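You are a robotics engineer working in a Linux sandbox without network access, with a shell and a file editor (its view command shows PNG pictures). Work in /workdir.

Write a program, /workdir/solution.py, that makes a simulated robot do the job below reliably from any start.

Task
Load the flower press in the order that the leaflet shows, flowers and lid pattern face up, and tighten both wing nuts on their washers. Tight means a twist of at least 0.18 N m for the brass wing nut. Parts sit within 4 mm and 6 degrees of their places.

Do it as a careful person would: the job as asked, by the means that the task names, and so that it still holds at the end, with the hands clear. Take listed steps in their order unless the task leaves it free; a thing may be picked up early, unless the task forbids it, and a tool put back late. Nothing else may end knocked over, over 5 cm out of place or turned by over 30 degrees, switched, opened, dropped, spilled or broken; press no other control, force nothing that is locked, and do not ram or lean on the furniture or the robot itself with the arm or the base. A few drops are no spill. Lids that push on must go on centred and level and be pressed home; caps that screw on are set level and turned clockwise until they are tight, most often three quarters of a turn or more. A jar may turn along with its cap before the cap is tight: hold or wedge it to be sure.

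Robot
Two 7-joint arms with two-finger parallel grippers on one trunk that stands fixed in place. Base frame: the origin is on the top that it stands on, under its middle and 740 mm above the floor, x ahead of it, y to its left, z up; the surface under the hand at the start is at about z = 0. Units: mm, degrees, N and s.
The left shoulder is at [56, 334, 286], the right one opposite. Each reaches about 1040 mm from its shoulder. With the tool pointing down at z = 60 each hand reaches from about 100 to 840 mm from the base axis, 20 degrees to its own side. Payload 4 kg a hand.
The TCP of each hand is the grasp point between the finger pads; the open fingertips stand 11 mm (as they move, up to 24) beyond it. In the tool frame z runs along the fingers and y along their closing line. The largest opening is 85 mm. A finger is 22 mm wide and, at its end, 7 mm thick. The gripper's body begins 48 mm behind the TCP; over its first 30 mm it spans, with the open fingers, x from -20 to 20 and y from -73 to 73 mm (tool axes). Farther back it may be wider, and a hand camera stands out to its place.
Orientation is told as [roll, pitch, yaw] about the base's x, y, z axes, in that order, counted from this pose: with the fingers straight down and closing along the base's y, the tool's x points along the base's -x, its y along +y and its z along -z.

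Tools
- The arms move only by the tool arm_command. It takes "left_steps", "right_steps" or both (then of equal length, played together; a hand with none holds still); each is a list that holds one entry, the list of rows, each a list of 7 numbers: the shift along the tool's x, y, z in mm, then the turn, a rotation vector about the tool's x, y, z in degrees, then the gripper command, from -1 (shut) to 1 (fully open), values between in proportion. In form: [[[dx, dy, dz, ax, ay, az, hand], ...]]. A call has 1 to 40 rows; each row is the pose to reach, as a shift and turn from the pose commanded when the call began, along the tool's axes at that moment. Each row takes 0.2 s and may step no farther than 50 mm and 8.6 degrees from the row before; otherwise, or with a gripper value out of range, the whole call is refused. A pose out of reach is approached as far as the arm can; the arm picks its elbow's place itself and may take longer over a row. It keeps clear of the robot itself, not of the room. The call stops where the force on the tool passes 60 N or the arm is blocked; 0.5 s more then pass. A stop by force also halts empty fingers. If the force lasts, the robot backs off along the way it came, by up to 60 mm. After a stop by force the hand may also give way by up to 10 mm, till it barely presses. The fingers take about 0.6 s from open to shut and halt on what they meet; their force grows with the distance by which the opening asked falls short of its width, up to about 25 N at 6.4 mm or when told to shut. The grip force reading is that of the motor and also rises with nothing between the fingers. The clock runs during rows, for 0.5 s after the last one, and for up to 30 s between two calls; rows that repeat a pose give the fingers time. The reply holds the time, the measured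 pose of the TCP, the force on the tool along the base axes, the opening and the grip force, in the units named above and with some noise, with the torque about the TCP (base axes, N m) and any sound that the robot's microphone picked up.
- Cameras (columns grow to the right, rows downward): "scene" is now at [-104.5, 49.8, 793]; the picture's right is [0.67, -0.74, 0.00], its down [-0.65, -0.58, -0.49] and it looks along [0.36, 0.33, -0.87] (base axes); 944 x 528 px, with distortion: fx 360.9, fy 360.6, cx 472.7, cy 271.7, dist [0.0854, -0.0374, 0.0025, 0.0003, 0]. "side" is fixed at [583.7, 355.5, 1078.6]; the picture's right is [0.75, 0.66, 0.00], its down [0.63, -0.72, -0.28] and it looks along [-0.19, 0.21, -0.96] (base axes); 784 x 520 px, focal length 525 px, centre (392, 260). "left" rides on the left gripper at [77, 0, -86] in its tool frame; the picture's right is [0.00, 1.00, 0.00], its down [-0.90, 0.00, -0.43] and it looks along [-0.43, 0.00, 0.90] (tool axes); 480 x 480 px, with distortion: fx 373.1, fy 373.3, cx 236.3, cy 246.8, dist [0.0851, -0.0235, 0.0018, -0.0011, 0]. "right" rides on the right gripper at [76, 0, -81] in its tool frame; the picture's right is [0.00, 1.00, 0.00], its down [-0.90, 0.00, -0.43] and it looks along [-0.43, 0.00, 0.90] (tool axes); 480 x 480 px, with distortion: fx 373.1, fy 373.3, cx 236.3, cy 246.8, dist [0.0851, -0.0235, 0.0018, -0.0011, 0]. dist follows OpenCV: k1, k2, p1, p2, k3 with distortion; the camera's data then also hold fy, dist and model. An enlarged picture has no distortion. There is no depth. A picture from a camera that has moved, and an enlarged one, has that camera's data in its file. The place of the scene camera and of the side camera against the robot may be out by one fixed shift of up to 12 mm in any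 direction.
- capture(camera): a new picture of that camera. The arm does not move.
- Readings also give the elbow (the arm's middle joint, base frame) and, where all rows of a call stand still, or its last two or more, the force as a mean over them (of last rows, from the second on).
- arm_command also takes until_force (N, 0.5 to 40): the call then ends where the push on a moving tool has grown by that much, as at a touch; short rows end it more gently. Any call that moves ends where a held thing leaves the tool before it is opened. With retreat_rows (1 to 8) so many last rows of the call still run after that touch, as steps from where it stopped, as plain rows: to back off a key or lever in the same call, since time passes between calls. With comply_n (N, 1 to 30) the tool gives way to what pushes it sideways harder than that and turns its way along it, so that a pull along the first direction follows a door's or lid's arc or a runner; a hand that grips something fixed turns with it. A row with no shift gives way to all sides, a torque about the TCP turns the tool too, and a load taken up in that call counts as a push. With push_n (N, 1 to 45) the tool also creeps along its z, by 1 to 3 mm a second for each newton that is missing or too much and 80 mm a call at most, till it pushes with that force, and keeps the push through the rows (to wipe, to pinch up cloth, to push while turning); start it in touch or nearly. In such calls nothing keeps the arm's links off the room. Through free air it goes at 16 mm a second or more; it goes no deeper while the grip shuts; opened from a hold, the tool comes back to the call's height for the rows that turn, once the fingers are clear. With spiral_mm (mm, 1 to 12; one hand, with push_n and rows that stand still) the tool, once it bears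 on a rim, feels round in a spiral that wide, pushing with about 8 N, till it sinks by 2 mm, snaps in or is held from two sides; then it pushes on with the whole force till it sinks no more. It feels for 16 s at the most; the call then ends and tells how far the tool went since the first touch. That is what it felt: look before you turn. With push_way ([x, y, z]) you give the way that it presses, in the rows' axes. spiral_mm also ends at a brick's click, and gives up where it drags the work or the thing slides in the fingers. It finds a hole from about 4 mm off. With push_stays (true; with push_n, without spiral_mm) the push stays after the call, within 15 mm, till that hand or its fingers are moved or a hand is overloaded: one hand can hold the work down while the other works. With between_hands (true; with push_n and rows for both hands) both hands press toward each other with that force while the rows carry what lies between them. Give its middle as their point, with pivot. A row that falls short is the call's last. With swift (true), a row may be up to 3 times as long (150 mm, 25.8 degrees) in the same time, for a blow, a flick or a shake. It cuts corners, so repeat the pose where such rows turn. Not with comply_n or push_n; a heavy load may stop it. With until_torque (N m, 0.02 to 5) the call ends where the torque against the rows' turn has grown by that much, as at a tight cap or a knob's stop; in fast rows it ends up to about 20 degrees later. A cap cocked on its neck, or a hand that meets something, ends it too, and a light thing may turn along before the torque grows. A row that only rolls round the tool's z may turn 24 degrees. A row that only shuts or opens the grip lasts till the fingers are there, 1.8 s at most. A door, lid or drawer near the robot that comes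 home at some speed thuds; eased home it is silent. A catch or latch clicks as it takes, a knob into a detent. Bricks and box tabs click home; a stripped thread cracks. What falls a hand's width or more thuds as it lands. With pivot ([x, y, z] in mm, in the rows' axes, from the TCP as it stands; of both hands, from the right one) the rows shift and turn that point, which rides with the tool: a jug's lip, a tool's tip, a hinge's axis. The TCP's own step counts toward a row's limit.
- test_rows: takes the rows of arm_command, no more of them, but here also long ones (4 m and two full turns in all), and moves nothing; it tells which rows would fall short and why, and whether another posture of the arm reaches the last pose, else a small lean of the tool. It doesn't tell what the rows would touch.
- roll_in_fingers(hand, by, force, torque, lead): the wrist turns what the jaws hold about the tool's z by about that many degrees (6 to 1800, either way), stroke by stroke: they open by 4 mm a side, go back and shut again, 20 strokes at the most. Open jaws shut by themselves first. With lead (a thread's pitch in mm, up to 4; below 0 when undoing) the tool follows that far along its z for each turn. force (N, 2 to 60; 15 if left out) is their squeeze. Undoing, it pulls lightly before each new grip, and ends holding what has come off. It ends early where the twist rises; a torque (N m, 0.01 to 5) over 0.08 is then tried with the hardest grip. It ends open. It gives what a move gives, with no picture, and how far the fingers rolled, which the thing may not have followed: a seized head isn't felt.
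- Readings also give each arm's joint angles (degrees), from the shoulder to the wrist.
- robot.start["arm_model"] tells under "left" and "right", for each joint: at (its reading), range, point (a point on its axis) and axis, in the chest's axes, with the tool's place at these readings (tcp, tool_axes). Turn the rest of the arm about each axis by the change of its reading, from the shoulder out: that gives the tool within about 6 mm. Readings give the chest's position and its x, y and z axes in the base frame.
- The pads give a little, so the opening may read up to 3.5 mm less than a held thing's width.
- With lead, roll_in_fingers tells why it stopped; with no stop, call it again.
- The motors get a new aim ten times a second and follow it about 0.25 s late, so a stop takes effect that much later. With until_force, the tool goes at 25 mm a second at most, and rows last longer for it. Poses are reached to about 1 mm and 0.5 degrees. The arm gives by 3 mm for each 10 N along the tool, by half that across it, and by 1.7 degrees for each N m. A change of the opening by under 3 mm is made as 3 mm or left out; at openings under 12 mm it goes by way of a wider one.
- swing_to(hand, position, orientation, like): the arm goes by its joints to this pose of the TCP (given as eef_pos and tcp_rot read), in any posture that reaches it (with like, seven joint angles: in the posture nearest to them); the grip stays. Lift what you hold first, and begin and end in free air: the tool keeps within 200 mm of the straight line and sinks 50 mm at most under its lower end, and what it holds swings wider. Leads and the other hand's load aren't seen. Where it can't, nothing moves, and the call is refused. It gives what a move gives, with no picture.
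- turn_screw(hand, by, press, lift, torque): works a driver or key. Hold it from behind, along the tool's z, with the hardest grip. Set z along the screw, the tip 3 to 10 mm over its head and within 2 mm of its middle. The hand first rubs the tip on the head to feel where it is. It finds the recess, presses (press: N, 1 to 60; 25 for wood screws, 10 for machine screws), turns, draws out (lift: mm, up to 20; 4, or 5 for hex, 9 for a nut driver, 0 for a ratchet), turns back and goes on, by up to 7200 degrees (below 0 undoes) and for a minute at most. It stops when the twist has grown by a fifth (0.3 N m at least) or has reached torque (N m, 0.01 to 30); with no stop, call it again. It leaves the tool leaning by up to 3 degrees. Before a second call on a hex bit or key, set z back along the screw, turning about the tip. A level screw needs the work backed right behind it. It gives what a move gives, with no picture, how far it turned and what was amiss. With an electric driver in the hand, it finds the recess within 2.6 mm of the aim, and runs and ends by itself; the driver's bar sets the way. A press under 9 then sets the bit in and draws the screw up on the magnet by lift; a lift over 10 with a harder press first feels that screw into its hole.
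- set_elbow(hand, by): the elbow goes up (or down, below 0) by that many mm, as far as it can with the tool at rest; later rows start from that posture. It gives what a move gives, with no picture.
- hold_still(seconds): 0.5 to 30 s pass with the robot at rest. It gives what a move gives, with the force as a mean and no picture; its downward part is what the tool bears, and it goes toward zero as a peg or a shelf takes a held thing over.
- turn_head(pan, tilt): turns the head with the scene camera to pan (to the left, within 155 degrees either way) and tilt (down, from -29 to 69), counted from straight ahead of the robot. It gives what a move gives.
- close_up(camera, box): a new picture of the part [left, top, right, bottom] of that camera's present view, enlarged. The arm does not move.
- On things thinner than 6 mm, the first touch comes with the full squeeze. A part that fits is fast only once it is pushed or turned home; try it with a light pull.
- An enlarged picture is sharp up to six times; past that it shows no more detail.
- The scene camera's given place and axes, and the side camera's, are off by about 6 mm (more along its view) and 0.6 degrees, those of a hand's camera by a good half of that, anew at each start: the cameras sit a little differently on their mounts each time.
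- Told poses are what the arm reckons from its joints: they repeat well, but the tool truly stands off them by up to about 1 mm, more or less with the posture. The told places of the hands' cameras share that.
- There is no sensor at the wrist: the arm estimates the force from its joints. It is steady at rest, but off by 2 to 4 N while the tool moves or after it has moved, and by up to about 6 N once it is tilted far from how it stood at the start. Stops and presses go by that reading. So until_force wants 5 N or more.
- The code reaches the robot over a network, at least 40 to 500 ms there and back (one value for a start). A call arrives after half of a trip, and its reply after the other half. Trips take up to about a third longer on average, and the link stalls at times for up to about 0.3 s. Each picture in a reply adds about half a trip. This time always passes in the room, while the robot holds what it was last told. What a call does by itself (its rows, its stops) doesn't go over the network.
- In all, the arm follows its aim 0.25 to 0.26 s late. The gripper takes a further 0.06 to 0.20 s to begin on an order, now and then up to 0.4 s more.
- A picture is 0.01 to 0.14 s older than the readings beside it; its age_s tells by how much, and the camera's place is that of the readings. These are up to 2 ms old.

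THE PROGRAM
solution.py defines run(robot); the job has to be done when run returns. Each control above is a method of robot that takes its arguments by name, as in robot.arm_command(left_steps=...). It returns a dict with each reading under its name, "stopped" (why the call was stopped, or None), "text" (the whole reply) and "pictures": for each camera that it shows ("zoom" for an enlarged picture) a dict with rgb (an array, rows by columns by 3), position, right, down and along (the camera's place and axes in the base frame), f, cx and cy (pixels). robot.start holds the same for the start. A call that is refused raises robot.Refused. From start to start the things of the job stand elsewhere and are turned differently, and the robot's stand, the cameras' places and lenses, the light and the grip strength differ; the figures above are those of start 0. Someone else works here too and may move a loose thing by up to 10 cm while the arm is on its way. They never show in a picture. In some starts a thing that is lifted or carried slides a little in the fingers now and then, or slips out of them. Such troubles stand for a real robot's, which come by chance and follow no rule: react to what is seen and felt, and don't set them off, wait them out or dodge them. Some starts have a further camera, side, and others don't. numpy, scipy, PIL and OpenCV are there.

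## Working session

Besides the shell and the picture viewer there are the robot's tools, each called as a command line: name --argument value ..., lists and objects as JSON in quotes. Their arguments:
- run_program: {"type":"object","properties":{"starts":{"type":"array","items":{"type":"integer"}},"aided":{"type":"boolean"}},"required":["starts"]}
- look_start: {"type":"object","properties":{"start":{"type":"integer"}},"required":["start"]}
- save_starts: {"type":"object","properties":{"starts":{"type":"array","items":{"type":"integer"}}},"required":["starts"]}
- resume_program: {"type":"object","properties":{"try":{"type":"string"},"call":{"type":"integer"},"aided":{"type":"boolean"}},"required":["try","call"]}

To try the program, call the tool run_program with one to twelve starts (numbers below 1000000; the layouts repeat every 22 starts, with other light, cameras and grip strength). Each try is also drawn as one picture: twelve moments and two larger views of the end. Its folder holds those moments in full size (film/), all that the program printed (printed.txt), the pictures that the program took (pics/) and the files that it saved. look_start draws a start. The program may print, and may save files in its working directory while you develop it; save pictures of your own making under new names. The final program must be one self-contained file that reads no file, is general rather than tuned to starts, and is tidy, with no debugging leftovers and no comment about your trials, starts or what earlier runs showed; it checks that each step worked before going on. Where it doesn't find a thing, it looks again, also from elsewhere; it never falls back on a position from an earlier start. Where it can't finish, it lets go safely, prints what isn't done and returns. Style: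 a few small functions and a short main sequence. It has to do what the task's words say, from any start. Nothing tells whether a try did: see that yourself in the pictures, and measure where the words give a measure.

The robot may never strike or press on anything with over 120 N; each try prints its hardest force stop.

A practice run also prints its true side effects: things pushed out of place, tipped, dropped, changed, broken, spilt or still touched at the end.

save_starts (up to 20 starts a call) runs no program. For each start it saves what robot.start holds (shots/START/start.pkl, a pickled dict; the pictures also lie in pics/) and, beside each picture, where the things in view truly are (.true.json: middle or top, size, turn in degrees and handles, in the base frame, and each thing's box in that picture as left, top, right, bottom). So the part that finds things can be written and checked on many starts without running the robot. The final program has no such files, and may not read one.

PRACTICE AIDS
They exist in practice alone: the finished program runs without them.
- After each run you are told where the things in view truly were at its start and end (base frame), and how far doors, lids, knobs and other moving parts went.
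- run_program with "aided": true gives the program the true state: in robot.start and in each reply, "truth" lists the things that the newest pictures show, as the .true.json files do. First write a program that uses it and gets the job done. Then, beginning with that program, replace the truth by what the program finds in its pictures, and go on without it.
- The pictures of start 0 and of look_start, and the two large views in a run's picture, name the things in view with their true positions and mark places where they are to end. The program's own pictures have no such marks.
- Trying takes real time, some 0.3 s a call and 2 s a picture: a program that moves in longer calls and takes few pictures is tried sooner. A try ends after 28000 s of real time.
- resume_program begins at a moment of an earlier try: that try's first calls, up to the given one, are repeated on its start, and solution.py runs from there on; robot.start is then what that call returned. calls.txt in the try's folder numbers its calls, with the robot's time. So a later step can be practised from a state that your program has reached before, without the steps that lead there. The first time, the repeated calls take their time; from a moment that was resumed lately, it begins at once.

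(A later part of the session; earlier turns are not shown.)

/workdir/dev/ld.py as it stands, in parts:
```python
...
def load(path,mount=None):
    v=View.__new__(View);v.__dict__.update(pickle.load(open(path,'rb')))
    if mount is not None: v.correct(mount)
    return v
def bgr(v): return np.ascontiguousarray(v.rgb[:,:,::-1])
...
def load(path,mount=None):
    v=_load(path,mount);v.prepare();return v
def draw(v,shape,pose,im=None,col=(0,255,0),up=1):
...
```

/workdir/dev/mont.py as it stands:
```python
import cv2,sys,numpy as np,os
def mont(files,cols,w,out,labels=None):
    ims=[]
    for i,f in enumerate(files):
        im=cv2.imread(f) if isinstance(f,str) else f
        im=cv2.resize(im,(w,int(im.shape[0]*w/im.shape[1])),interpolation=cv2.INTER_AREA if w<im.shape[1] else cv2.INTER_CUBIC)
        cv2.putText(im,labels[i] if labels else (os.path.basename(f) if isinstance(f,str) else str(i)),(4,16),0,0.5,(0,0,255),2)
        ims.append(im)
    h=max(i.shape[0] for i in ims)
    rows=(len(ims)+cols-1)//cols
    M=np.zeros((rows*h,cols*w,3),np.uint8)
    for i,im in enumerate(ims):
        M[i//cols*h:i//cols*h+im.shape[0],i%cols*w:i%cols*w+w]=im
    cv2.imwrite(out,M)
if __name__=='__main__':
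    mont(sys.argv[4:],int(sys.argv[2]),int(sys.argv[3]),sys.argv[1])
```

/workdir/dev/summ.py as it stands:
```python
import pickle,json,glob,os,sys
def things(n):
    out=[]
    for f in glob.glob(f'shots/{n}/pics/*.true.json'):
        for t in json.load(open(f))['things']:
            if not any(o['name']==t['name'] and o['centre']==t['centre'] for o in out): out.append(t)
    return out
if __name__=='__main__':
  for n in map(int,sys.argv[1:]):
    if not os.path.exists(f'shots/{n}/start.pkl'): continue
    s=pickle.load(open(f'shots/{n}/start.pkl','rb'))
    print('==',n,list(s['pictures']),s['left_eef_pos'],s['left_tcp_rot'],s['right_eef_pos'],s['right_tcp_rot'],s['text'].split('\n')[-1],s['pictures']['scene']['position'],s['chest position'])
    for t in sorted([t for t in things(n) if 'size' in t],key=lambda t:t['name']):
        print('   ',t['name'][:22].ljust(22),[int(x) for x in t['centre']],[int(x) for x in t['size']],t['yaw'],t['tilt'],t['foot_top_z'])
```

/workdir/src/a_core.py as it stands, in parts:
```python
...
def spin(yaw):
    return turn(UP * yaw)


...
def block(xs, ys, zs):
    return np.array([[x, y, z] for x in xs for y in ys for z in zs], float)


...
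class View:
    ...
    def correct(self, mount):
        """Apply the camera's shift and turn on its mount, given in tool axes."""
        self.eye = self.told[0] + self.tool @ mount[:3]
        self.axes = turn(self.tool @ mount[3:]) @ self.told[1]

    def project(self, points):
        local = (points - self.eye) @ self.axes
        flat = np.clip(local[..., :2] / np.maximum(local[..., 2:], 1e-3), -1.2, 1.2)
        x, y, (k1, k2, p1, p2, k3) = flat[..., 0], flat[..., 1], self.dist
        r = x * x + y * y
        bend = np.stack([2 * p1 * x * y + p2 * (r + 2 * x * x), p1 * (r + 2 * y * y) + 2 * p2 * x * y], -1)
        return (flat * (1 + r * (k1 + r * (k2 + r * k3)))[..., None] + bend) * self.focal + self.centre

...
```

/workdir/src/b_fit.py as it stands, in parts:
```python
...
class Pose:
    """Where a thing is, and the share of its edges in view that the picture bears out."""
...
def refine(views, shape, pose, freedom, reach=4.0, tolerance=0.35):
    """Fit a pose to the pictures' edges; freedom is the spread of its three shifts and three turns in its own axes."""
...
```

```bash
cd /workdir; ls; wc -l src/* dev/*
```

```text
dev
pics
runs
shots
solution.py
src
start0
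view
  222 src/a_core.py
  102 src/b_fit.py
   54 src/c_boards.py
   11 dev/dbg.py
   23 dev/e1.py
   35 dev/e2.py
   16 dev/e3.py
   33 dev/e4.py
   23 dev/ld.py
   19 dev/leaf.py
   53 dev/lib0.py
   28 dev/m1.py
   16 dev/mont.py
   14 dev/summ.py
   13 dev/summ2.py
    8 dev/summ3.py
   12 dev/t1.py
  682 total
```

```bash
cd /workdir; cat src/a_core.py
```

```text
"""Load the flower press as its leaflet shows and tighten both wing nuts (mm, degrees, N)."""
import cv2
import numpy as np
from scipy import ndimage, optimize
from scipy.spatial.transform import Rotation

UP = np.array([0.0, 0.0, 1.0])
DOWNWARD = np.diag([-1.0, 1.0, -1.0])
UPPER_ARM, FOREARM, WRIST = 421.0, 314.0, 310.0


class Trouble(Exception):
    """A step did not come out as it should."""


def turn(vector):
    return Rotation.from_rotvec(vector, degrees=True).as_matrix()


def turn_of(matrix):
    return Rotation.from_matrix(matrix).as_rotvec(degrees=True)


def spin(yaw):
    return turn(UP * yaw)


def wrap(angle, period=360.0):
    return (angle + period / 2) % period - period / 2


def bearing(vector):
    return np.degrees(np.arctan2(vector[1], vector[0]))


def attitude(yaw, lean=0.0, roll=0.0):
    """Tool axes; a positive lean swings the hand's camera over the top."""
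    return Rotation.from_euler('xyz', [roll, lean, yaw], degrees=True).as_matrix() @ DOWNWARD


def angles_of(axes):
    return Rotation.from_matrix(axes @ DOWNWARD).as_euler('xyz', degrees=True)[::-1]


def finger_length(gap):
    """How far the fingertips stand beyond the TCP at this opening."""
    return np.sqrt(57.15 ** 2 - (gap / 2 - 5.2) ** 2) - 32.5


def block(xs, ys, zs):
    return np.array([[x, y, z] for x in xs for y in ys for z in zs], float)


def gripper_solids(gap, spare=0.0):
    """The fingers, their links and the palm as convex bodies in the tool frame."""
    tip, inner = finger_length(gap), gap / 2
    finger = np.vstack([block([-11 - spare, 11 + spare], [inner - spare, inner + 7 + spare], [tip + spare]),
                        block([-11 - spare, 11 + spare], [inner - spare, inner + 13 + spare], [tip - 38])])
    links = np.vstack([block([-19, 19], [inner + 4, inner + 33], [tip - 42]), block([-19, 19], [8, 62], [-75])])
    return [finger, finger * [1, -1, 1], links, links * [1, -1, 1], block([-20, 20], [-45, 45], [-48, -75])]


class View:
    """A hand camera's picture with its place in the base frame."""

    def __init__(self, picture, hand):
        self.rgb = picture['rgb']
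        self.told = np.array(picture['position']), np.array([picture[k] for k in ('right', 'down', 'along')]).T
        self.focal = np.array([picture['f'], picture.get('fy', picture['f'])])
        self.centre = np.array([picture['cx'], picture['cy']])
        self.dist = np.array(picture.get('dist', np.zeros(5)), float)
        self.tool = Rotation.from_matrix(self.told[1] @ hand.eye_axes.T).as_matrix()
        self.tcp, self.gap = self.told[0] - self.tool @ hand.eye, hand.gap
        self.correct(hand.mount)
        self.prepare()

    def correct(self, mount):
        """Apply the camera's shift and turn on its mount, given in tool axes."""
        self.eye = self.told[0] + self.tool @ mount[:3]
        self.axes = turn(self.tool @ mount[3:]) @ self.told[1]

    def project(self, points):
        local = (points - self.eye) @ self.axes
        flat = np.clip(local[..., :2] / np.maximum(local[..., 2:], 1e-3), -1.2, 1.2)
        x, y, (k1, k2, p1, p2, k3) = flat[..., 0], flat[..., 1], self.dist
        r = x * x + y * y
        bend = np.stack([2 * p1 * x * y + p2 * (r + 2 * x * x), p1 * (r + 2 * y * y) + 2 * p2 * x * y], -1)
        return (flat * (1 + r * (k1 + r * (k2 + r * k3)))[..., None] + bend) * self.focal + self.centre

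    def pixels(self, places, image=None):
        flat = places.reshape(-1, 2).astype(np.float32)
        padded = np.pad(flat, ((0, -len(flat) % 1024), (0, 0))).reshape(-1, 1024, 2)
        values = cv2.remap(self.colour if image is None else image, padded, None, cv2.INTER_LINEAR)
        return values.reshape(padded.size // 2, -1)[:len(flat)].reshape(*places.shape[:-1], -1)

    def sees(self, places):
        return self.pixels(places, self.clear)[..., 0] > 250

    def hide(self, corners):
        """Leave out the part of the picture that this convex body covers."""
        hull = cv2.convexHull(self.project(corners).astype(np.int32))
        cv2.fillConvexPoly(self.clear, hull, 0)

    def prepare(self):
        self.colour = self.rgb.astype(np.float32)
        self.clear = np.pad(np.full(np.subtract(self.rgb.shape[:2], 4), 255, np.uint8), 2)
        for solid in gripper_solids(self.gap, 1.5):
            self.hide(self.tcp + solid @ self.tool.T)

    def plan(self, centre, half, grain=1.0, yaw=0.0):
        """A level patch as seen from above: its points, their colours and which of them show."""
        x, y = np.meshgrid(*(np.arange(-h, h + grain / 2, grain) for h in half))
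        points = centre + np.stack([x, y, 0 * x], -1) @ spin(yaw).T
        places = self.project(points)
        return points, self.pixels(places), self.sees(places)


class Hand:
    """One arm with its gripper and camera."""

    def __init__(self, robot, side):
        self.robot, self.side = robot, side
        self.shoulder = np.array(robot.start['arm_model'][side]['point'][1]) + robot.start['chest position']
        self.mount = np.zeros(6)
        self.note(robot.start)
        self.aim, self.aim_tool, self.aim_gap = self.tcp, self.tool, min(self.gap, 85.0)
        picture = robot.start['pictures'][side]
        self.eye = (np.array(picture['position']) - self.tcp) @ self.tool
        self.eye_axes = self.tool.T @ np.array([picture[k] for k in ('right', 'down', 'along')]).T

    def note(self, reply):
        self.reply = reply
        self.tcp = np.array(reply[f'{self.side}_eef_pos'])
        self.tool = attitude(*reply[f'{self.side}_tcp_rot'][::-1])
        self.gap = reply[f'{self.side}_finger_gap']
        self.force = np.array(reply[f'{self.side}_wrist_force'])
        self.torque = np.array(reply[f'{self.side}_ft_torque'])
        self.joints = np.array(reply[f'{self.side}_joint angles'])

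    def play(self, poses, **options):
        """Run through these poses, one a row; tell whether the arm was stopped on the way."""
        for first in range(0, len(poses), 40):
            part = poses[first:first + 40]
            rows = [[*map(float, (p - self.aim) @ self.aim_tool), *map(float, turn_of(self.aim_tool.T @ axes)),
                     float(np.clip(self.aim_gap / 42.5 - 1, -1, 1))] for p, axes in part]
            self.note(self.robot.arm_command(**{f'{self.side}_steps': [rows]}, **options))
            if self.reply['stopped']:
                self.aim, self.aim_tool = self.tcp, self.tool
                return True
            self.aim, self.aim_tool = part[-1]
        return False

    def path(self, tcp, tool, step=45.0, swing=None):
        """Rows along a straight line, turning by the given yaw or else the short way round."""
        begin = angles_of(self.aim_tool)
        change = wrap(angles_of(tool) - begin)
        change[0] = change[0] if swing is None else swing
        pace = 23.0 if np.linalg.norm(tcp - self.aim) + np.abs([*begin[1:], *change[1:]]).sum() < 1e-6 else 8.0
        count = int(max(np.linalg.norm(tcp - self.aim) / step, np.linalg.norm(change) / pace)) + 1
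        return [(self.aim + (tcp - self.aim) * k, attitude(*(begin + change * k))) for k in np.arange(1, count + 1) / count]

    def move(self, tcp, tool=None, step=45.0, rest=0, **options):
        poses = self.path(np.array(tcp, float), self.aim_tool if tool is None else tool, step)
        return self.play(poses + poses[-1:] * rest, **options)

    def wind(self, tcp, tool):
        """The hand's yaw counted from the wrist's bearing, with the middle of its range at zero."""
        return wrap(angles_of(tool)[0] - bearing(tcp - WRIST * tool[:, 2] - self.shoulder) + 180)

    def elbow(self, tcp, tool):
        """The highest place that the elbow can take with the tool at this pose."""
        line = tcp - WRIST * tool[:, 2] - self.shoulder
        span = np.linalg.norm(line)
        along = np.clip((UPPER_ARM ** 2 + span ** 2 - FOREARM ** 2) / (2 * span), -UPPER_ARM, UPPER_ARM)
        above = UP - line * line[2] / span ** 2
        return self.shoulder + line / span * along + above / np.linalg.norm(above) * np.sqrt(UPPER_ARM ** 2 - along ** 2)

    def unfold(self, tcp, tool):
        """Go to a high pose in the plain posture: shoulder forward, elbow up, wrist bent down."""
        if self.joints[1] > 0 and self.joints[5] > 0:
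            return self.travel(tcp, tool, tcp[2])
        self.move([*self.aim[:2], tcp[2]])
        sign = 1 if self.side == 'right' else -1
        like = [sign * bearing(tcp - self.shoulder), 25, 0, 65, 0, 90, sign * self.wind(tcp, tool)]
        try:
            self.note(self.robot.swing_to(hand=self.side, position=list(map(float, tcp)), like=list(map(float, like)),
                                          orientation=list(map(float, angles_of(tool)[::-1]))))
            self.aim, self.aim_tool = self.tcp, self.tool
        except self.robot.Refused as e:
            log(e)
        return self.travel(tcp, tool, tcp[2])

    def travel(self, tcp, tool, height=110.0):
        """Rise, cross over the way round that the wrist allows, and come down at the pose."""
        tcp = np.array(tcp, float)
        if self.aim[2] < height - 1:
            self.move([*self.aim[:2], height])
        over = np.array([*tcp[:2], max(tcp[2], height)])
        last_joint = self.joints[6] * (1 if self.side == 'right' else -1)
        wound = last_joint + wrap(self.wind(self.aim, self.aim_tool) - last_joint)
        sweep = bearing(over - WRIST * tool[:, 2] - self.shoulder) - bearing(self.aim - WRIST * self.aim_tool[:, 2] - self.shoulder)
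        poses = self.path(over, tool, swing=self.wind(over, tool) - wound + wrap(sweep))
        self.play(poses + poses[-1:] * 2)
        sag = self.elbow(over, tool)[2] - self.reply[f'{self.side}_elbow'][2]
        if sag > 25:
            self.note(self.robot.set_elbow(hand=self.side, by=float(sag)))
        if over[2] > tcp[2]:
            self.move(tcp, tool, rest=2)

    def grip(self, gap):
        self.aim_gap = gap
        self.play([(self.aim, self.aim_tool)])

    def stance(self, point, tool, distance, pixel=(240, 170)):
        """Where the TCP must be for the point to show at this pixel from this far."""
        ray = self.eye_axes @ np.append((np.array(pixel) - 240) / 373, 1)
        return point - tool @ (self.eye + self.mount[:3] + distance * ray / np.linalg.norm(ray))

    def look(self, box=None):
        reply = self.robot.close_up(camera=self.side, box=box) if box else self.robot.capture(camera=self.side)
        self.truth = reply.get('truth')
        return View(reply['pictures']['zoom' if box else self.side], self)
```

```bash
cd /workdir; cat src/b_fit.py src/c_boards.py dev/dbg.py dev/ld.py dev/e4.py
```

```text
def ring(radius, centre=(0, 0, 0), count=24):
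    angle = np.linspace(0, 2 * np.pi, count, endpoint=False)
    return np.stack([np.cos(angle), np.sin(angle), 0 * angle], -1) * radius + centre


def rounded(length, width, radius=4.0):
    """The outline of a board's top face."""
    arc = ring(radius, count=12)
    signs = [(1, 1), (-1, 1), (-1, -1), (1, -1)]
    return np.vstack([arc[np.arange(3 * k, 3 * k + 4) % 12] + [x * (length / 2 - radius), y * (width / 2 - radius), 0]
                      for k, (x, y) in enumerate(signs)])


class Shape:
    """What draws a thing's edges in a picture: closed lines, and the outlines of convex solids."""

    def __init__(self, lines=(), solids=(), pitch=1.0):
        self.lines, self.solids, self.pitch = list(lines), list(solids), pitch

    def edges(self, view, place, axes):
        """Points on the edges in the thing's own frame, and the edges' normals in the picture."""
        drawn = [view.project(place + solid @ axes.T).astype(np.float32) for solid in self.solids]
        orders = [cv2.convexHull(flat, returnPoints=False)[:, 0] for flat in drawn]
        points, normals = [], []
        for k, loop in enumerate([solid[order] for solid, order in zip(self.solids, orders)] + self.lines):
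            loop = np.vstack([loop, loop[:1]])
            way = np.append(0, np.cumsum(np.linalg.norm(np.diff(loop, axis=0), axis=1)))
            marks = np.arange(self.pitch / 2, way[-1] - 0.05, self.pitch)
            here, ahead = (np.stack([np.interp(marks + d, way, c) for c in loop.T], -1) for d in (0, 0.05))
            flat = view.project(place + here @ axes.T)
            along = view.project(place + ahead @ axes.T) - flat
            keep = np.linalg.norm(along, axis=1) > 0.3 * np.median(np.linalg.norm(along, axis=1))
            for j, order in enumerate(orders):
                if j != k < len(orders):
                    keep &= [cv2.pointPolygonTest(drawn[j][order], tuple(p), False) < 0 for p in flat]
            points.append(here[keep])
            normals.append(along[keep, ::-1] * [1, -1] / np.linalg.norm(along[keep], axis=1)[:, None])
        return np.vstack(points), np.vstack(normals)


class Pose:
    """Where a thing is, and the share of its edges in view that the picture bears out."""

    def __init__(self, place, axes, support=0.0, seen=0.0):
        self.place, self.axes, self.support, self.seen = np.array(place, float), axes, support, seen

    @property
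    def yaw(self):
        return bearing(self.axes[:, 0])

    def at(self, points):
        return self.place + np.asarray(points, float) @ self.axes.T


def nearest_edges(view, flat, normals, reach):
    """How far along each normal the best colour edge lies (pixels), and how strong it is."""
    steps = np.arange(-np.ceil(reach) - 3, np.ceil(reach) + 3.1, 0.5)
    lines = flat[:, None] + normals[:, None] * steps[:, None]
    beside = normals[:, None, ::-1] * [1, -1]
    colours = sum(view.pixels(lines + beside * k) for k in (-1, 0, 1)) / 3
    slope = np.linalg.norm(ndimage.gaussian_filter1d(colours, 1.6, axis=1, order=1), axis=2) * 2
    peaks = (slope >= np.roll(slope, 1, 1)) & (slope >= np.roll(slope, -1, 1)) & (np.abs(steps) <= reach)
    best = np.clip(np.argmax(peaks * np.sqrt(slope) * (1 - 0.5 * (steps / (reach + 1)) ** 2), axis=1), 1, len(steps) - 2)
    low, top, high = (slope[np.arange(len(flat)), best + k] for k in (-1, 0, 1))
    shift = steps[best] + 0.25 * np.clip((high - low) / np.maximum(2 * top - low - high, 1e-6), -1, 1)
    return shift, top * peaks.any(1), view.sees(lines[:, [3, len(steps) // 2, -4]]).all(1)


def refine(views, shape, pose, freedom, reach=4.0, tolerance=0.35):
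    """Fit a pose to the pictures' edges; freedom is the spread of its three shifts and three turns in its own axes."""
    freedom = np.array(freedom, float)
    free = np.flatnonzero(freedom)

    def moved(values):
        change = np.zeros(6)
        change[free] = values * freedom[free]
        return Pose(pose.at(change[:3]), pose.axes @ turn(change[3:]))

    def misfit(values):
        now = moved(values)
        return np.concatenate([((view.project(now.at(points)) - goal) * normals).sum(1)
                               for view, points, goal, normals in matches] + [values])

    values = np.zeros(len(free))
    for span in (reach, reach, reach / 2, reach / 4, 0, 0):
        now, matches, hits, total = moved(values), [], [], 0
        for view in views:
            scale = view.focal[0] / np.linalg.norm(now.place - view.eye)
            points, normals = shape.edges(view, now.place, now.axes)
            flat = view.project(now.at(points))
            shift, strength, shows = nearest_edges(view, flat, normals, max(span * scale, 2 * tolerance * scale, 2.0))
            good, unit = shows & (strength > 2.5), max(max(tolerance, span / 3) * scale, 0.7)
            matches.append((view, points[good], (flat + normals * shift[:, None])[good], normals[good] / unit))
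            hits.append((good & (np.abs(shift) < unit))[shows])
            total += len(points)
        if len(free):
            values = optimize.least_squares(misfit, values, loss='cauchy', f_scale=0.6, max_nfev=8).x
    hits, result = np.concatenate(hits), moved(values)
    result.support, result.seen = hits.sum() / max(len(hits), 8), len(hits) / total
    return result


LENGTH, WIDTH, HOLE, RACK, BASE, BOLT_TOP = 176.0, 54.0, 73.0, 12.0, 12.0, 65.0
THICKNESS = {'card': 4.5, 'daisy': 3.0, 'fern': 3.0, 'viola': 3.0, 'lid': 10.0}
LEAFLET_ORDER = ['card', 'daisy', 'card', 'fern', 'card', 'viola', 'card', 'lid']
BOARD = Shape([rounded(LENGTH, WIDTH)], pitch=2.0)
LAYER = Shape([rounded(LENGTH, WIDTH), ring(4, (HOLE, 0, 0)), ring(4, (-HOLE, 0, 0))], pitch=1.0)
FLAT = (8, 8, 0, 0, 0, 5)


def find_rectangles(view, height, length=LENGTH, width=WIDTH, grain=2.0):
    """Level rectangles of this size in the picture, the best first."""
    ray = view.axes @ [0, -0.1, 1]
    centre = view.eye + ray * (height - view.eye[2]) / ray[2]
    half = min(0.95 * (view.eye[2] - height), 440)
    _, colours, shows = view.plan(centre, (half, half), grain / 2)
    size = (len(shows) // 2, len(shows) // 2)
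    colours = cv2.resize(np.sqrt(colours), size, interpolation=cv2.INTER_AREA)
    shows = cv2.erode(cv2.resize(shows.astype(np.float32), size), np.ones((3, 3)))
    slopes = [cv2.Sobel(colours, cv2.CV_32F, *order) / 8 for order in ((1, 0), (0, 1))]
    long, short = round(length / grain / 2), round(width / grain / 2)
    best, best_yaw = np.zeros(size, np.float32), np.zeros(size, np.float32)
    for yaw in np.arange(0, 180, 2.5):
        cos, sin = np.float32(np.cos(np.radians(yaw))), np.float32(np.sin(np.radians(yaw)))
        along, across = (np.linalg.norm(slopes[0] * a + slopes[1] * b, axis=2) for a, b in ((cos, sin), (-sin, cos)))
        twist = cv2.getRotationMatrix2D((size[0] / 2, size[0] / 2), yaw, 1)
        sides = []
        for edge, window, offset, axis in ((across - 2 * along, (2 * long - 4, 1), short, 0),
                                           (along - 2 * across, (1, 2 * short - 4), long, 1)):
            edge = cv2.warpAffine(np.clip(edge / 0.25, 0, 1) * shows, twist, size)
            edge = cv2.blur(edge, window, borderType=cv2.BORDER_CONSTANT)
            sides += [np.roll(edge, offset, axis), np.roll(edge, -offset, axis)]
        score = np.sqrt(sides[0] * sides[1] + 1e-6) * (0.2 + 0.4 * (sides[2] + sides[3]))
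        score = cv2.warpAffine(score, twist, size, flags=cv2.WARP_INVERSE_MAP | cv2.INTER_LINEAR)
        best_yaw[score > best] = yaw
        best = np.maximum(best, score)
    peaks = np.argwhere((best == ndimage.maximum_filter(best, int(40 / grain))) & (best > 0.25))
    peaks = sorted(peaks, key=lambda peak: -best[tuple(peak)])[:14]
    return [Pose(centre + [(col + 0.25) * grain - half, (row + 0.25) * grain - half, 0],
                 spin(best_yaw[row, col]), best[row, col]) for row, col in peaks]


def features(view,pose):
    points, colours, shows = view.plan(pose.place, (86, 24), 1.0, pose.yaw)
    x, y = np.moveaxis(((points - pose.place) @ pose.axes)[..., :2], -1, 0)
    logs = np.log(colours + 8)
    ground = np.median(logs[shows & ((np.abs(y) > 21) | (np.abs(x) > 80))], axis=0)
    middle = logs[shows & (np.abs(x) < 50) & (np.abs(y) < 12)] - ground
    light = logs.mean(2)
    def dip(cx,r0,r1,r2,r3):
        r=np.hypot(x-cx,y);a=shows&(r>=r0)&(r<r1);b=shows&(r>r2)&(r<r3)
        return np.median(light[b])-np.median(light[a]) if a.any() and b.any() else np.nan
    return dict(blue=ground[2]-ground[0],rg=ground[0]-ground[1],green=np.percentile(middle[:,1]-(middle[:,0]+middle[:,2])/2,80),purple=np.percentile(middle[:,2]-middle[:,1],80),
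      bright=np.percentile(middle[:,0],80),lid=np.nanmedian([dip(c,4,8,12,15) for c in (-27,0,27)]),h1=dip(HOLE,0,2.5,6,10),h2=dip(-HOLE,0,2.5,6,10))


import pickle as _pk
np.set_printoptions(precision=2,suppress=True,linewidth=200)
def save(view,name,**extra):
    _pk.dump(dict(view.__dict__,**extra),open(name+'.pkl','wb'))
LOG=open('log.txt','w')
def log(*a):
    print(*a,file=LOG,flush=True)
def say(h,tag):
    log(f"{h.reply['time']:.0f}s",tag,h.tcp,angles_of(h.tool),'err',h.tcp-h.aim,'gap',h.gap,'F',h.force,'T',h.torque,'q',h.joints.round().astype(int),'el',round(h.reply[h.side+'_elbow'][2]),(h.reply['stopped'] or '')[:100])
import sys,glob,pickle,numpy as np,cv2,os,time
sys.path.insert(0,'/workdir/dev')
from mont import mont
np.set_printoptions(precision=2,suppress=True,linewidth=200)
for _f in sorted(glob.glob('/workdir/src/*.py')): exec(compile(open(_f).read(),_f,'exec'))
def log(*a): print(*a)
def load(path,mount=None):
    v=View.__new__(View);v.__dict__.update(pickle.load(open(path,'rb')))
    if mount is not None: v.correct(mount)
    return v
def bgr(v): return np.ascontiguousarray(v.rgb[:,:,::-1])
_load=load
def load(path,mount=None):
    v=_load(path,mount);v.prepare();return v
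def draw(v,shape,pose,im=None,col=(0,255,0),up=1):
    if im is None:
        im=bgr(v);im[v.clear==0]=im[v.clear==0]//2+np.array([0,0,60],np.uint8)
        im=cv2.resize(im,None,fx=up,fy=up,interpolation=cv2.INTER_CUBIC)
    if pose is not None:
        pts,_=shape.edges(v,pose.place,pose.axes)
        for u in ((v.project(pose.at(pts))+.5)*up-.5).round().astype(int):
            if 0<=u[0]<im.shape[1] and 0<=u[1]<im.shape[0]: im[u[1],u[0]]=col
    return im
def run(robot):
    side='left' if robot.start['pictures']['scene']['along'][1]>0 else 'right'
    h=Hand(robot,side);sg=1 if side=='left' else -1
    T=[]
    def tr():
        for t in getattr(h,'truth',robot.start['truth']):
            if 'size' in t and not any(o['name']==t['name'] and np.linalg.norm(np.subtract(o['centre'],t['centre']))<5 for o in T): T.append(t)
    tr()
    h.move([*h.aim[:2],380])
    for k,az in enumerate((30,62,-2)):
        c=h.shoulder*[1,1,0]+spin(sg*az)@[470,0,15]
        tool=attitude(sg*az-90,10)
        h.unfold(h.stance(c,tool,480),tool);say(h,'survey')
        save(h.look(),f'sv{k}');tr()
    def th(n): return [t for t in T if n in t['name']]
    def best(c,yaw,period=180):
        return min((attitude(yaw+k*period) for k in range(360//period)),key=lambda R:abs(h.wind(c,R)))
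    cards=sorted(th('card layer'),key=lambda t:abs(np.linalg.norm((t['centre']-h.shoulder)[:2])-500))
    c=np.array(cards[0]['centre'])
    az=bearing(c-h.shoulder)
    for k,(w,d) in enumerate(((-135,200),(-45,330),(45,200),(135,330))):
        tool=attitude(az-180+w)
        h.travel(h.stance(c,tool,d),tool,150);say(h,'cal');save(h.look(),f'cal{k}',truth=cards[0])
    b=th('press base')[0];c=np.array([*b['centre'][:2],40.]);tool=best(c,b['yaw'])
    h.travel(h.stance(c,tool,200,(240,220)),tool,130);save(h.look(),'base',truth=b)
    h.travel(h.stance(c,tool,270,(75,160)),tool,130);save(h.look(),'baseside',truth=b)
    save(h.look([0,10,300,310]),'basesidez',truth=b)
    mid=np.mean([t['centre'] for t in cards],0)
    for k,t in enumerate(th('nut')+th('washer')[:1]):
        c=np.array(t['centre']);tool=attitude(bearing(c-mid))
        h.travel(h.stance(c,tool,190,(240,100)),tool,110);v=h.look();save(v,f'small{k}',truth=t)
        save(h.look([180,40,300,160]),f'smallz{k}',truth=t);say(h,'small')
    _pk.dump(T,open('truth.pkl','wb'))
```

View /workdir/start0/pics/000_scene.png

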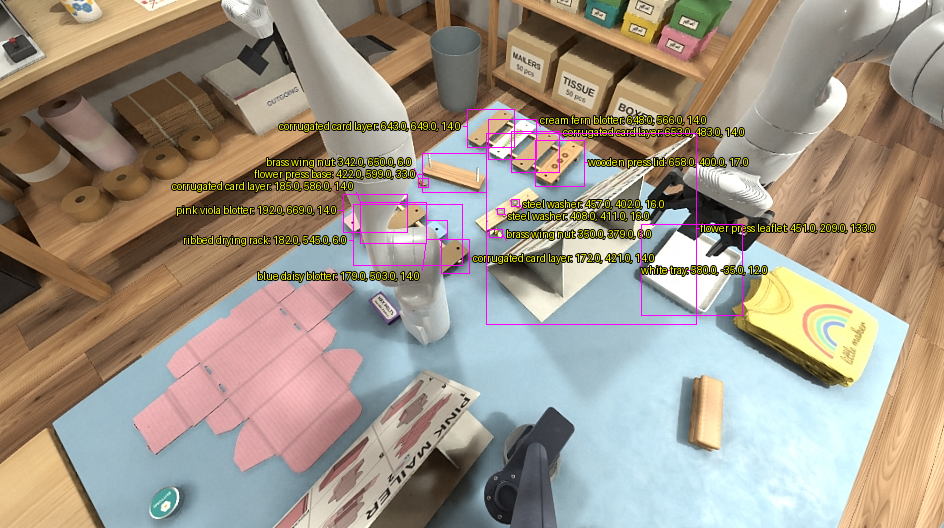

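```bash
cd /workdir; python3 dev/summ.py 0; python3 - <<'E'
exec(open('dev/ld.py').read())
ims=[]
for s in (0,3,4,9,38,81):
    for k in (0,1):
        ims.append(bgr(load(f'runs/009_start{s}/smallz{k}.pkl')))
mont(ims,4,360,'view/a.png')
E
```

```text
== 0 ['scene', 'right', 'left', 'side'] [167.9, 662.6, 351.1] [0.0, 0.0, 0.0] [375.1, 31.7, 300.9] [0.0, 0.0, -0.1] head pan, tilt: [41.9, 60.7] [-104.5   49.8  793. ] [0.1, -0.1, 286.0]
    blue daisy blotter     [179, 503, 14] [176, 54, 3] 175.0 0 [12.0, 15.0]
    brass wing nut         [350, 379, 6] [34, 13, 18] -67.0 95 [-2.0, 13.0]
    brass wing nut         [342, 650, 6] [34, 13, 18] 93.0 95 [-2.0, 13.0]
    corrugated card layer  [643, 649, 14] [176, 54, 4] -176.0 0 [12.0, 17.0]
    corrugated card layer  [185, 586, 14] [176, 54, 4] 175.0 0 [12.0, 17.0]
    corrugated card layer  [653, 483, 14] [176, 54, 4] -176.0 0 [12.0, 17.0]
    corrugated card layer  [172, 421, 14] [176, 54, 4] 175.0 0 [12.0, 17.0]
    cream fern blotter     [648, 566, 14] [176, 54, 3] -176.0 0 [12.0, 15.0]
    flower press base      [422, 599, 33] [176, 54, 65] 111.0 0 [0.0, 65.0]
    flower press leaflet   [451, 209, 133] [420, 193, 265] 173.0 0 [0.0, 265.0]
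    pink viola blotter     [192, 669, 14] [176, 54, 3] 175.0 0 [12.0, 15.0]
    ribbed drying rack     [182, 545, 6] [114, 312, 12] 175.0 0 [0.0, 12.0]
    steel washer           [457, 402, 16] [20, 19, 2] 170.0 0 [15.0, 17.0]
    steel washer           [408, 411, 16] [20, 19, 2] 170.0 0 [15.0, 17.0]
    white tray             [580, -35, 12] [200, 150, 24] 0.0 0 [0.0, 24.0]
    wooden press lid       [658, 400, 17] [176, 54, 10] -176.0 0 [12.0, 22.0]
```

View /workdir/view/a.png

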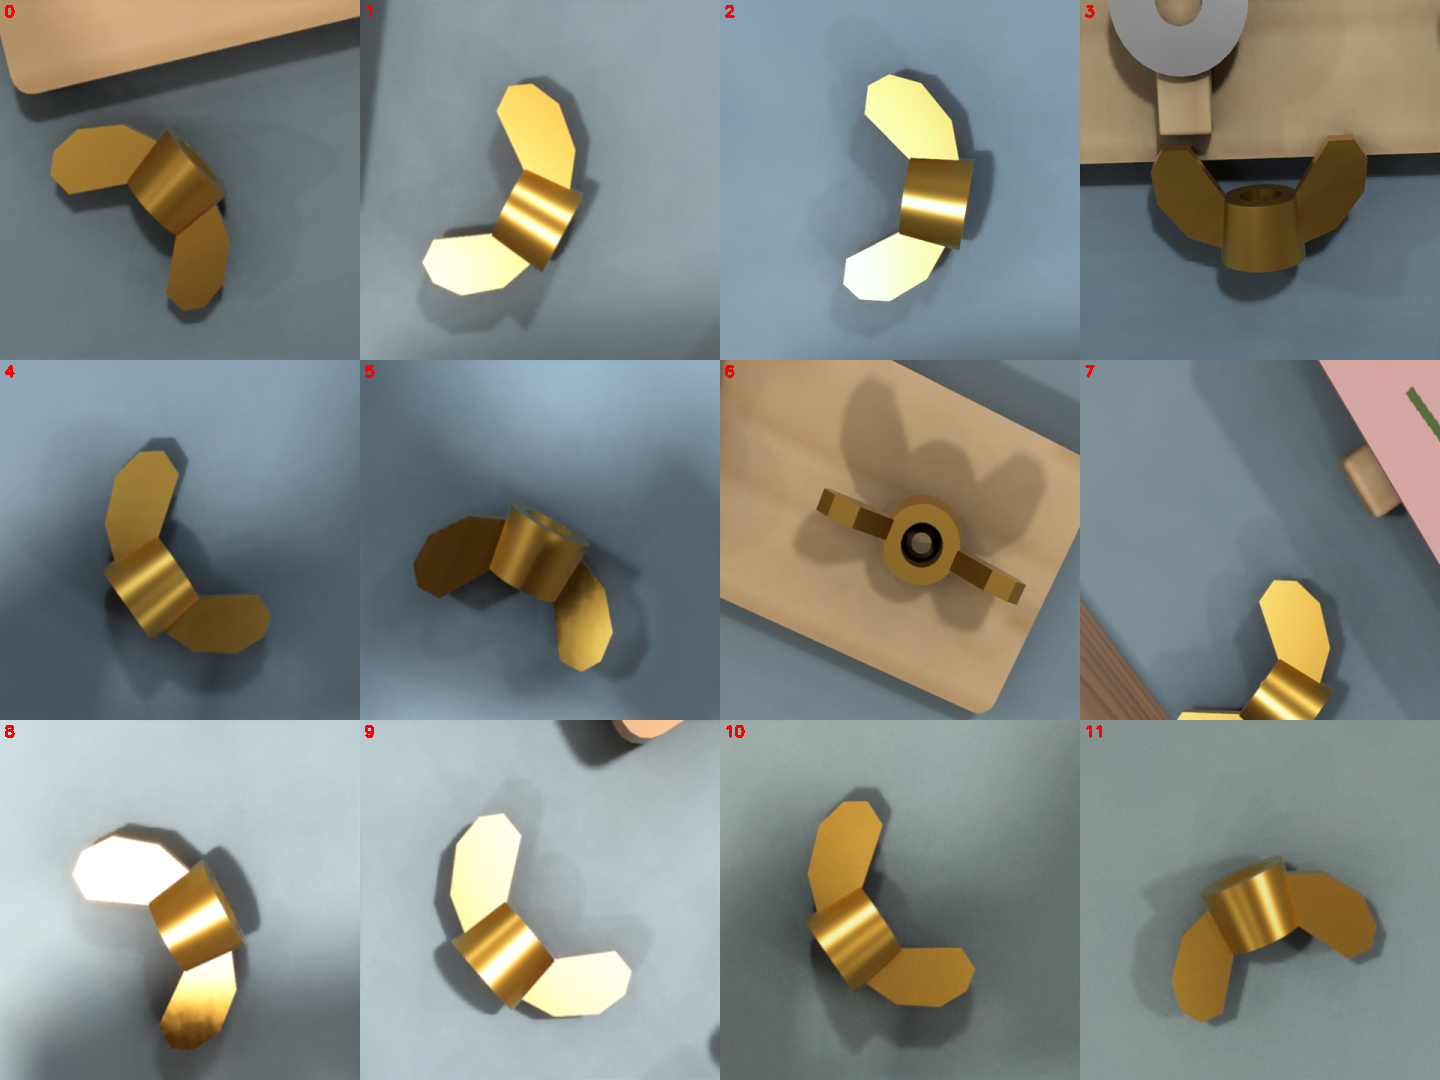

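```bash
cd /workdir; cat > dev/t2.py <<'E'
exec(open('dev/ld.py').read())
def calib(views,poses,height):
    corners=block([-88,88],[-27,27],[0])
    goals=[v.project(p.at(corners)) for v,p in zip(views,poses)]
    def misfit(x):
        now=Pose([x[6],x[7],height],spin(x[8]))
        out=[]
        for v,g in zip(views,goals):
            v.correct(x[:6]); out.append((v.project(now.at(corners))-g).ravel()/0.5)
        return np.concatenate(out+[x[:6]/[3,3,3,.5,.5,.5]])
    r=optimize.least_squares(misfit,[0,0,0,0,0,0,*poses[0].place[:2],poses[0].yaw],loss='soft_l1')
    return r.x,r.fun[:-6].reshape(len(views),-1)*.5
M={}
ims=[]
for s in (0,3,4,9,38,81):
    vs=[load(f'runs/009_start{s}/cal{k}.pkl') for k in range(4)]
    t=vs[0].truth
    g=Pose([*t['centre'][:2],16.5],spin(t['yaw']))
    for it in range(2):
        ps=[refine([v],LAYER,g,(8,8,0,0,0,5),6 if it==0 else 2) for v in vs]
        ps=[refine([v],LAYER,p,(2,2,3,1,1,1),1.5) for v,p in zip(vs,ps)]
        x,res=calib(vs,ps,16.5)
        g=Pose([x[6],x[7],16.5],spin(x[8]))
        print(s,x,t['centre'],t['yaw'],'rms',np.sqrt((res**2).mean(1)),[(round(p.support,2),round(p.seen,2)) for p in ps])
    M[s]=x[:6]
    if s in(0,38):
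        ims+=[draw(v,LAYER,g,up=2) for v in vs[:2]]
pickle.dump(M,open('dev/mounts.pkl','wb'))
mont(ims,2,760,'view/a.png')
E
python3 dev/t2.py
```

```text
0 [   2.48    3.01   -0.79   -0.74   -0.12    3.23  653.39  482.7  -179.73] [653.0, 483.0, 14.0] -176.0 rms [0.97 0.54 1.03 0.51] [(np.float64(0.76), 1.0), (np.float64(0.86), 1.0), (np.float64(0.78), 1.0), (np.float64(0.9), 1.0)]
0 [   2.48    2.98   -0.81   -0.75   -0.12    3.25  653.38  482.7  -179.75] [653.0, 483.0, 14.0] -176.0 rms [0.95 0.53 1.01 0.51] [(np.float64(0.76), 1.0), (np.float64(0.86), 1.0), (np.float64(0.79), 1.0), (np.float64(0.9), 1.0)]
3 [   0.18   -2.61   -3.65   -0.03    0.01   -0.05  655.45  503.36 -175.  ] [655.0, 503.0, 14.0] -175.0 rms [0.11 0.13 0.07 0.14] [(np.float64(1.0), 1.0), (np.float64(0.99), 1.0), (np.float64(0.98), 1.0), (np.float64(0.95), 1.0)]
3 [   0.18   -2.61   -3.65   -0.03    0.01   -0.05  655.45  503.36 -175.01] [655.0, 503.0, 14.0] -175.0 rms [0.11 0.13 0.07 0.14] [(np.float64(1.0), 1.0), (np.float64(0.99), 1.0), (np.float64(0.98), 1.0), (np.float64(0.95), 1.0)]
4 [   3.83   -0.26   -2.39   -0.02   -0.24   -0.05  627.15  504.68 -174.91] [626.0, 505.0, 14.0] -175.0 rms [0.25 0.39 0.24 0.35] [(np.float64(0.92), 1.0), (np.float64(0.92), 1.0), (np.float64(0.96), 1.0), (np.float64(0.9), 1.0)]
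4 [   3.83   -0.26   -2.39   -0.02   -0.24   -0.05  627.15  504.68 -174.91] [626.0, 505.0, 14.0] -175.0 rms [0.25 0.39 0.24 0.35] [(np.float64(0.92), 1.0), (np.float64(0.92), 1.0), (np.float64(0.96), 1.0), (np.float64(0.89), 1.0)]
9 [  -2.46   -2.73   -1.14    0.32    0.23    0.17  619.76 -346.31   89.15] [619.0, -345.0, 14.0] 89.0 rms [0.45 0.39 0.37 0.49] [(np.float64(0.97), 0.95), (np.float64(0.96), 1.0), (np.float64(0.97), 0.95), (np.float64(0.95), 1.0)]
9 [  -2.47   -2.73   -1.14    0.32    0.23    0.17  619.76 -346.31   89.16] [619.0, -345.0, 14.0] 89.0 rms [0.45 0.4  0.37 0.49] [(np.float64(0.97), 0.95), (np.float64(0.96), 1.0), (np.float64(0.97), 0.95), (np.float64(0.95), 1.0)]
38 [   2.38    0.05    4.83   -0.07    0.23    0.32  619.28 -349.27   80.69] [620.0, -350.0, 14.0] 81.0 rms [0.4  0.2  0.22 0.29] [(np.float64(0.92), 0.95), (np.float64(0.92), 1.0), (np.float64(0.92), 0.94), (np.float64(0.88), 1.0)]
38 [   2.38    0.05    4.83   -0.07    0.23    0.32  619.28 -349.27   80.69] [620.0, -350.0, 14.0] 81.0 rms [0.4  0.2  0.22 0.29] [(np.float64(0.92), 0.95), (np.float64(0.92), 1.0), (np.float64(0.92), 0.94), (np.float64(0.88), 1.0)]
81 [   4.19    0.64    0.45   -0.36   -0.23    0.3   620.52 -328.47   90.24] [621.0, -327.0, 14.0] 91.0 rms [0.46 0.19 0.28 3.36] [(np.float64(0.93), 0.97), (np.float64(0.92), 1.0), (np.float64(0.93), 0.99), (np.float64(0.81), 1.0)]
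81 [   3.97    0.58    0.29   -0.35   -0.17    0.15  620.53 -328.54   90.4 ] [621.0, -327.0, 14.0] 91.0 rms [0.42 0.11 0.2  0.28] [(np.float64(0.93), 0.97), (np.float64(0.92), 1.0), (np.float64(0.93), 0.99), (np.float64(0.88), 1.0)]
```

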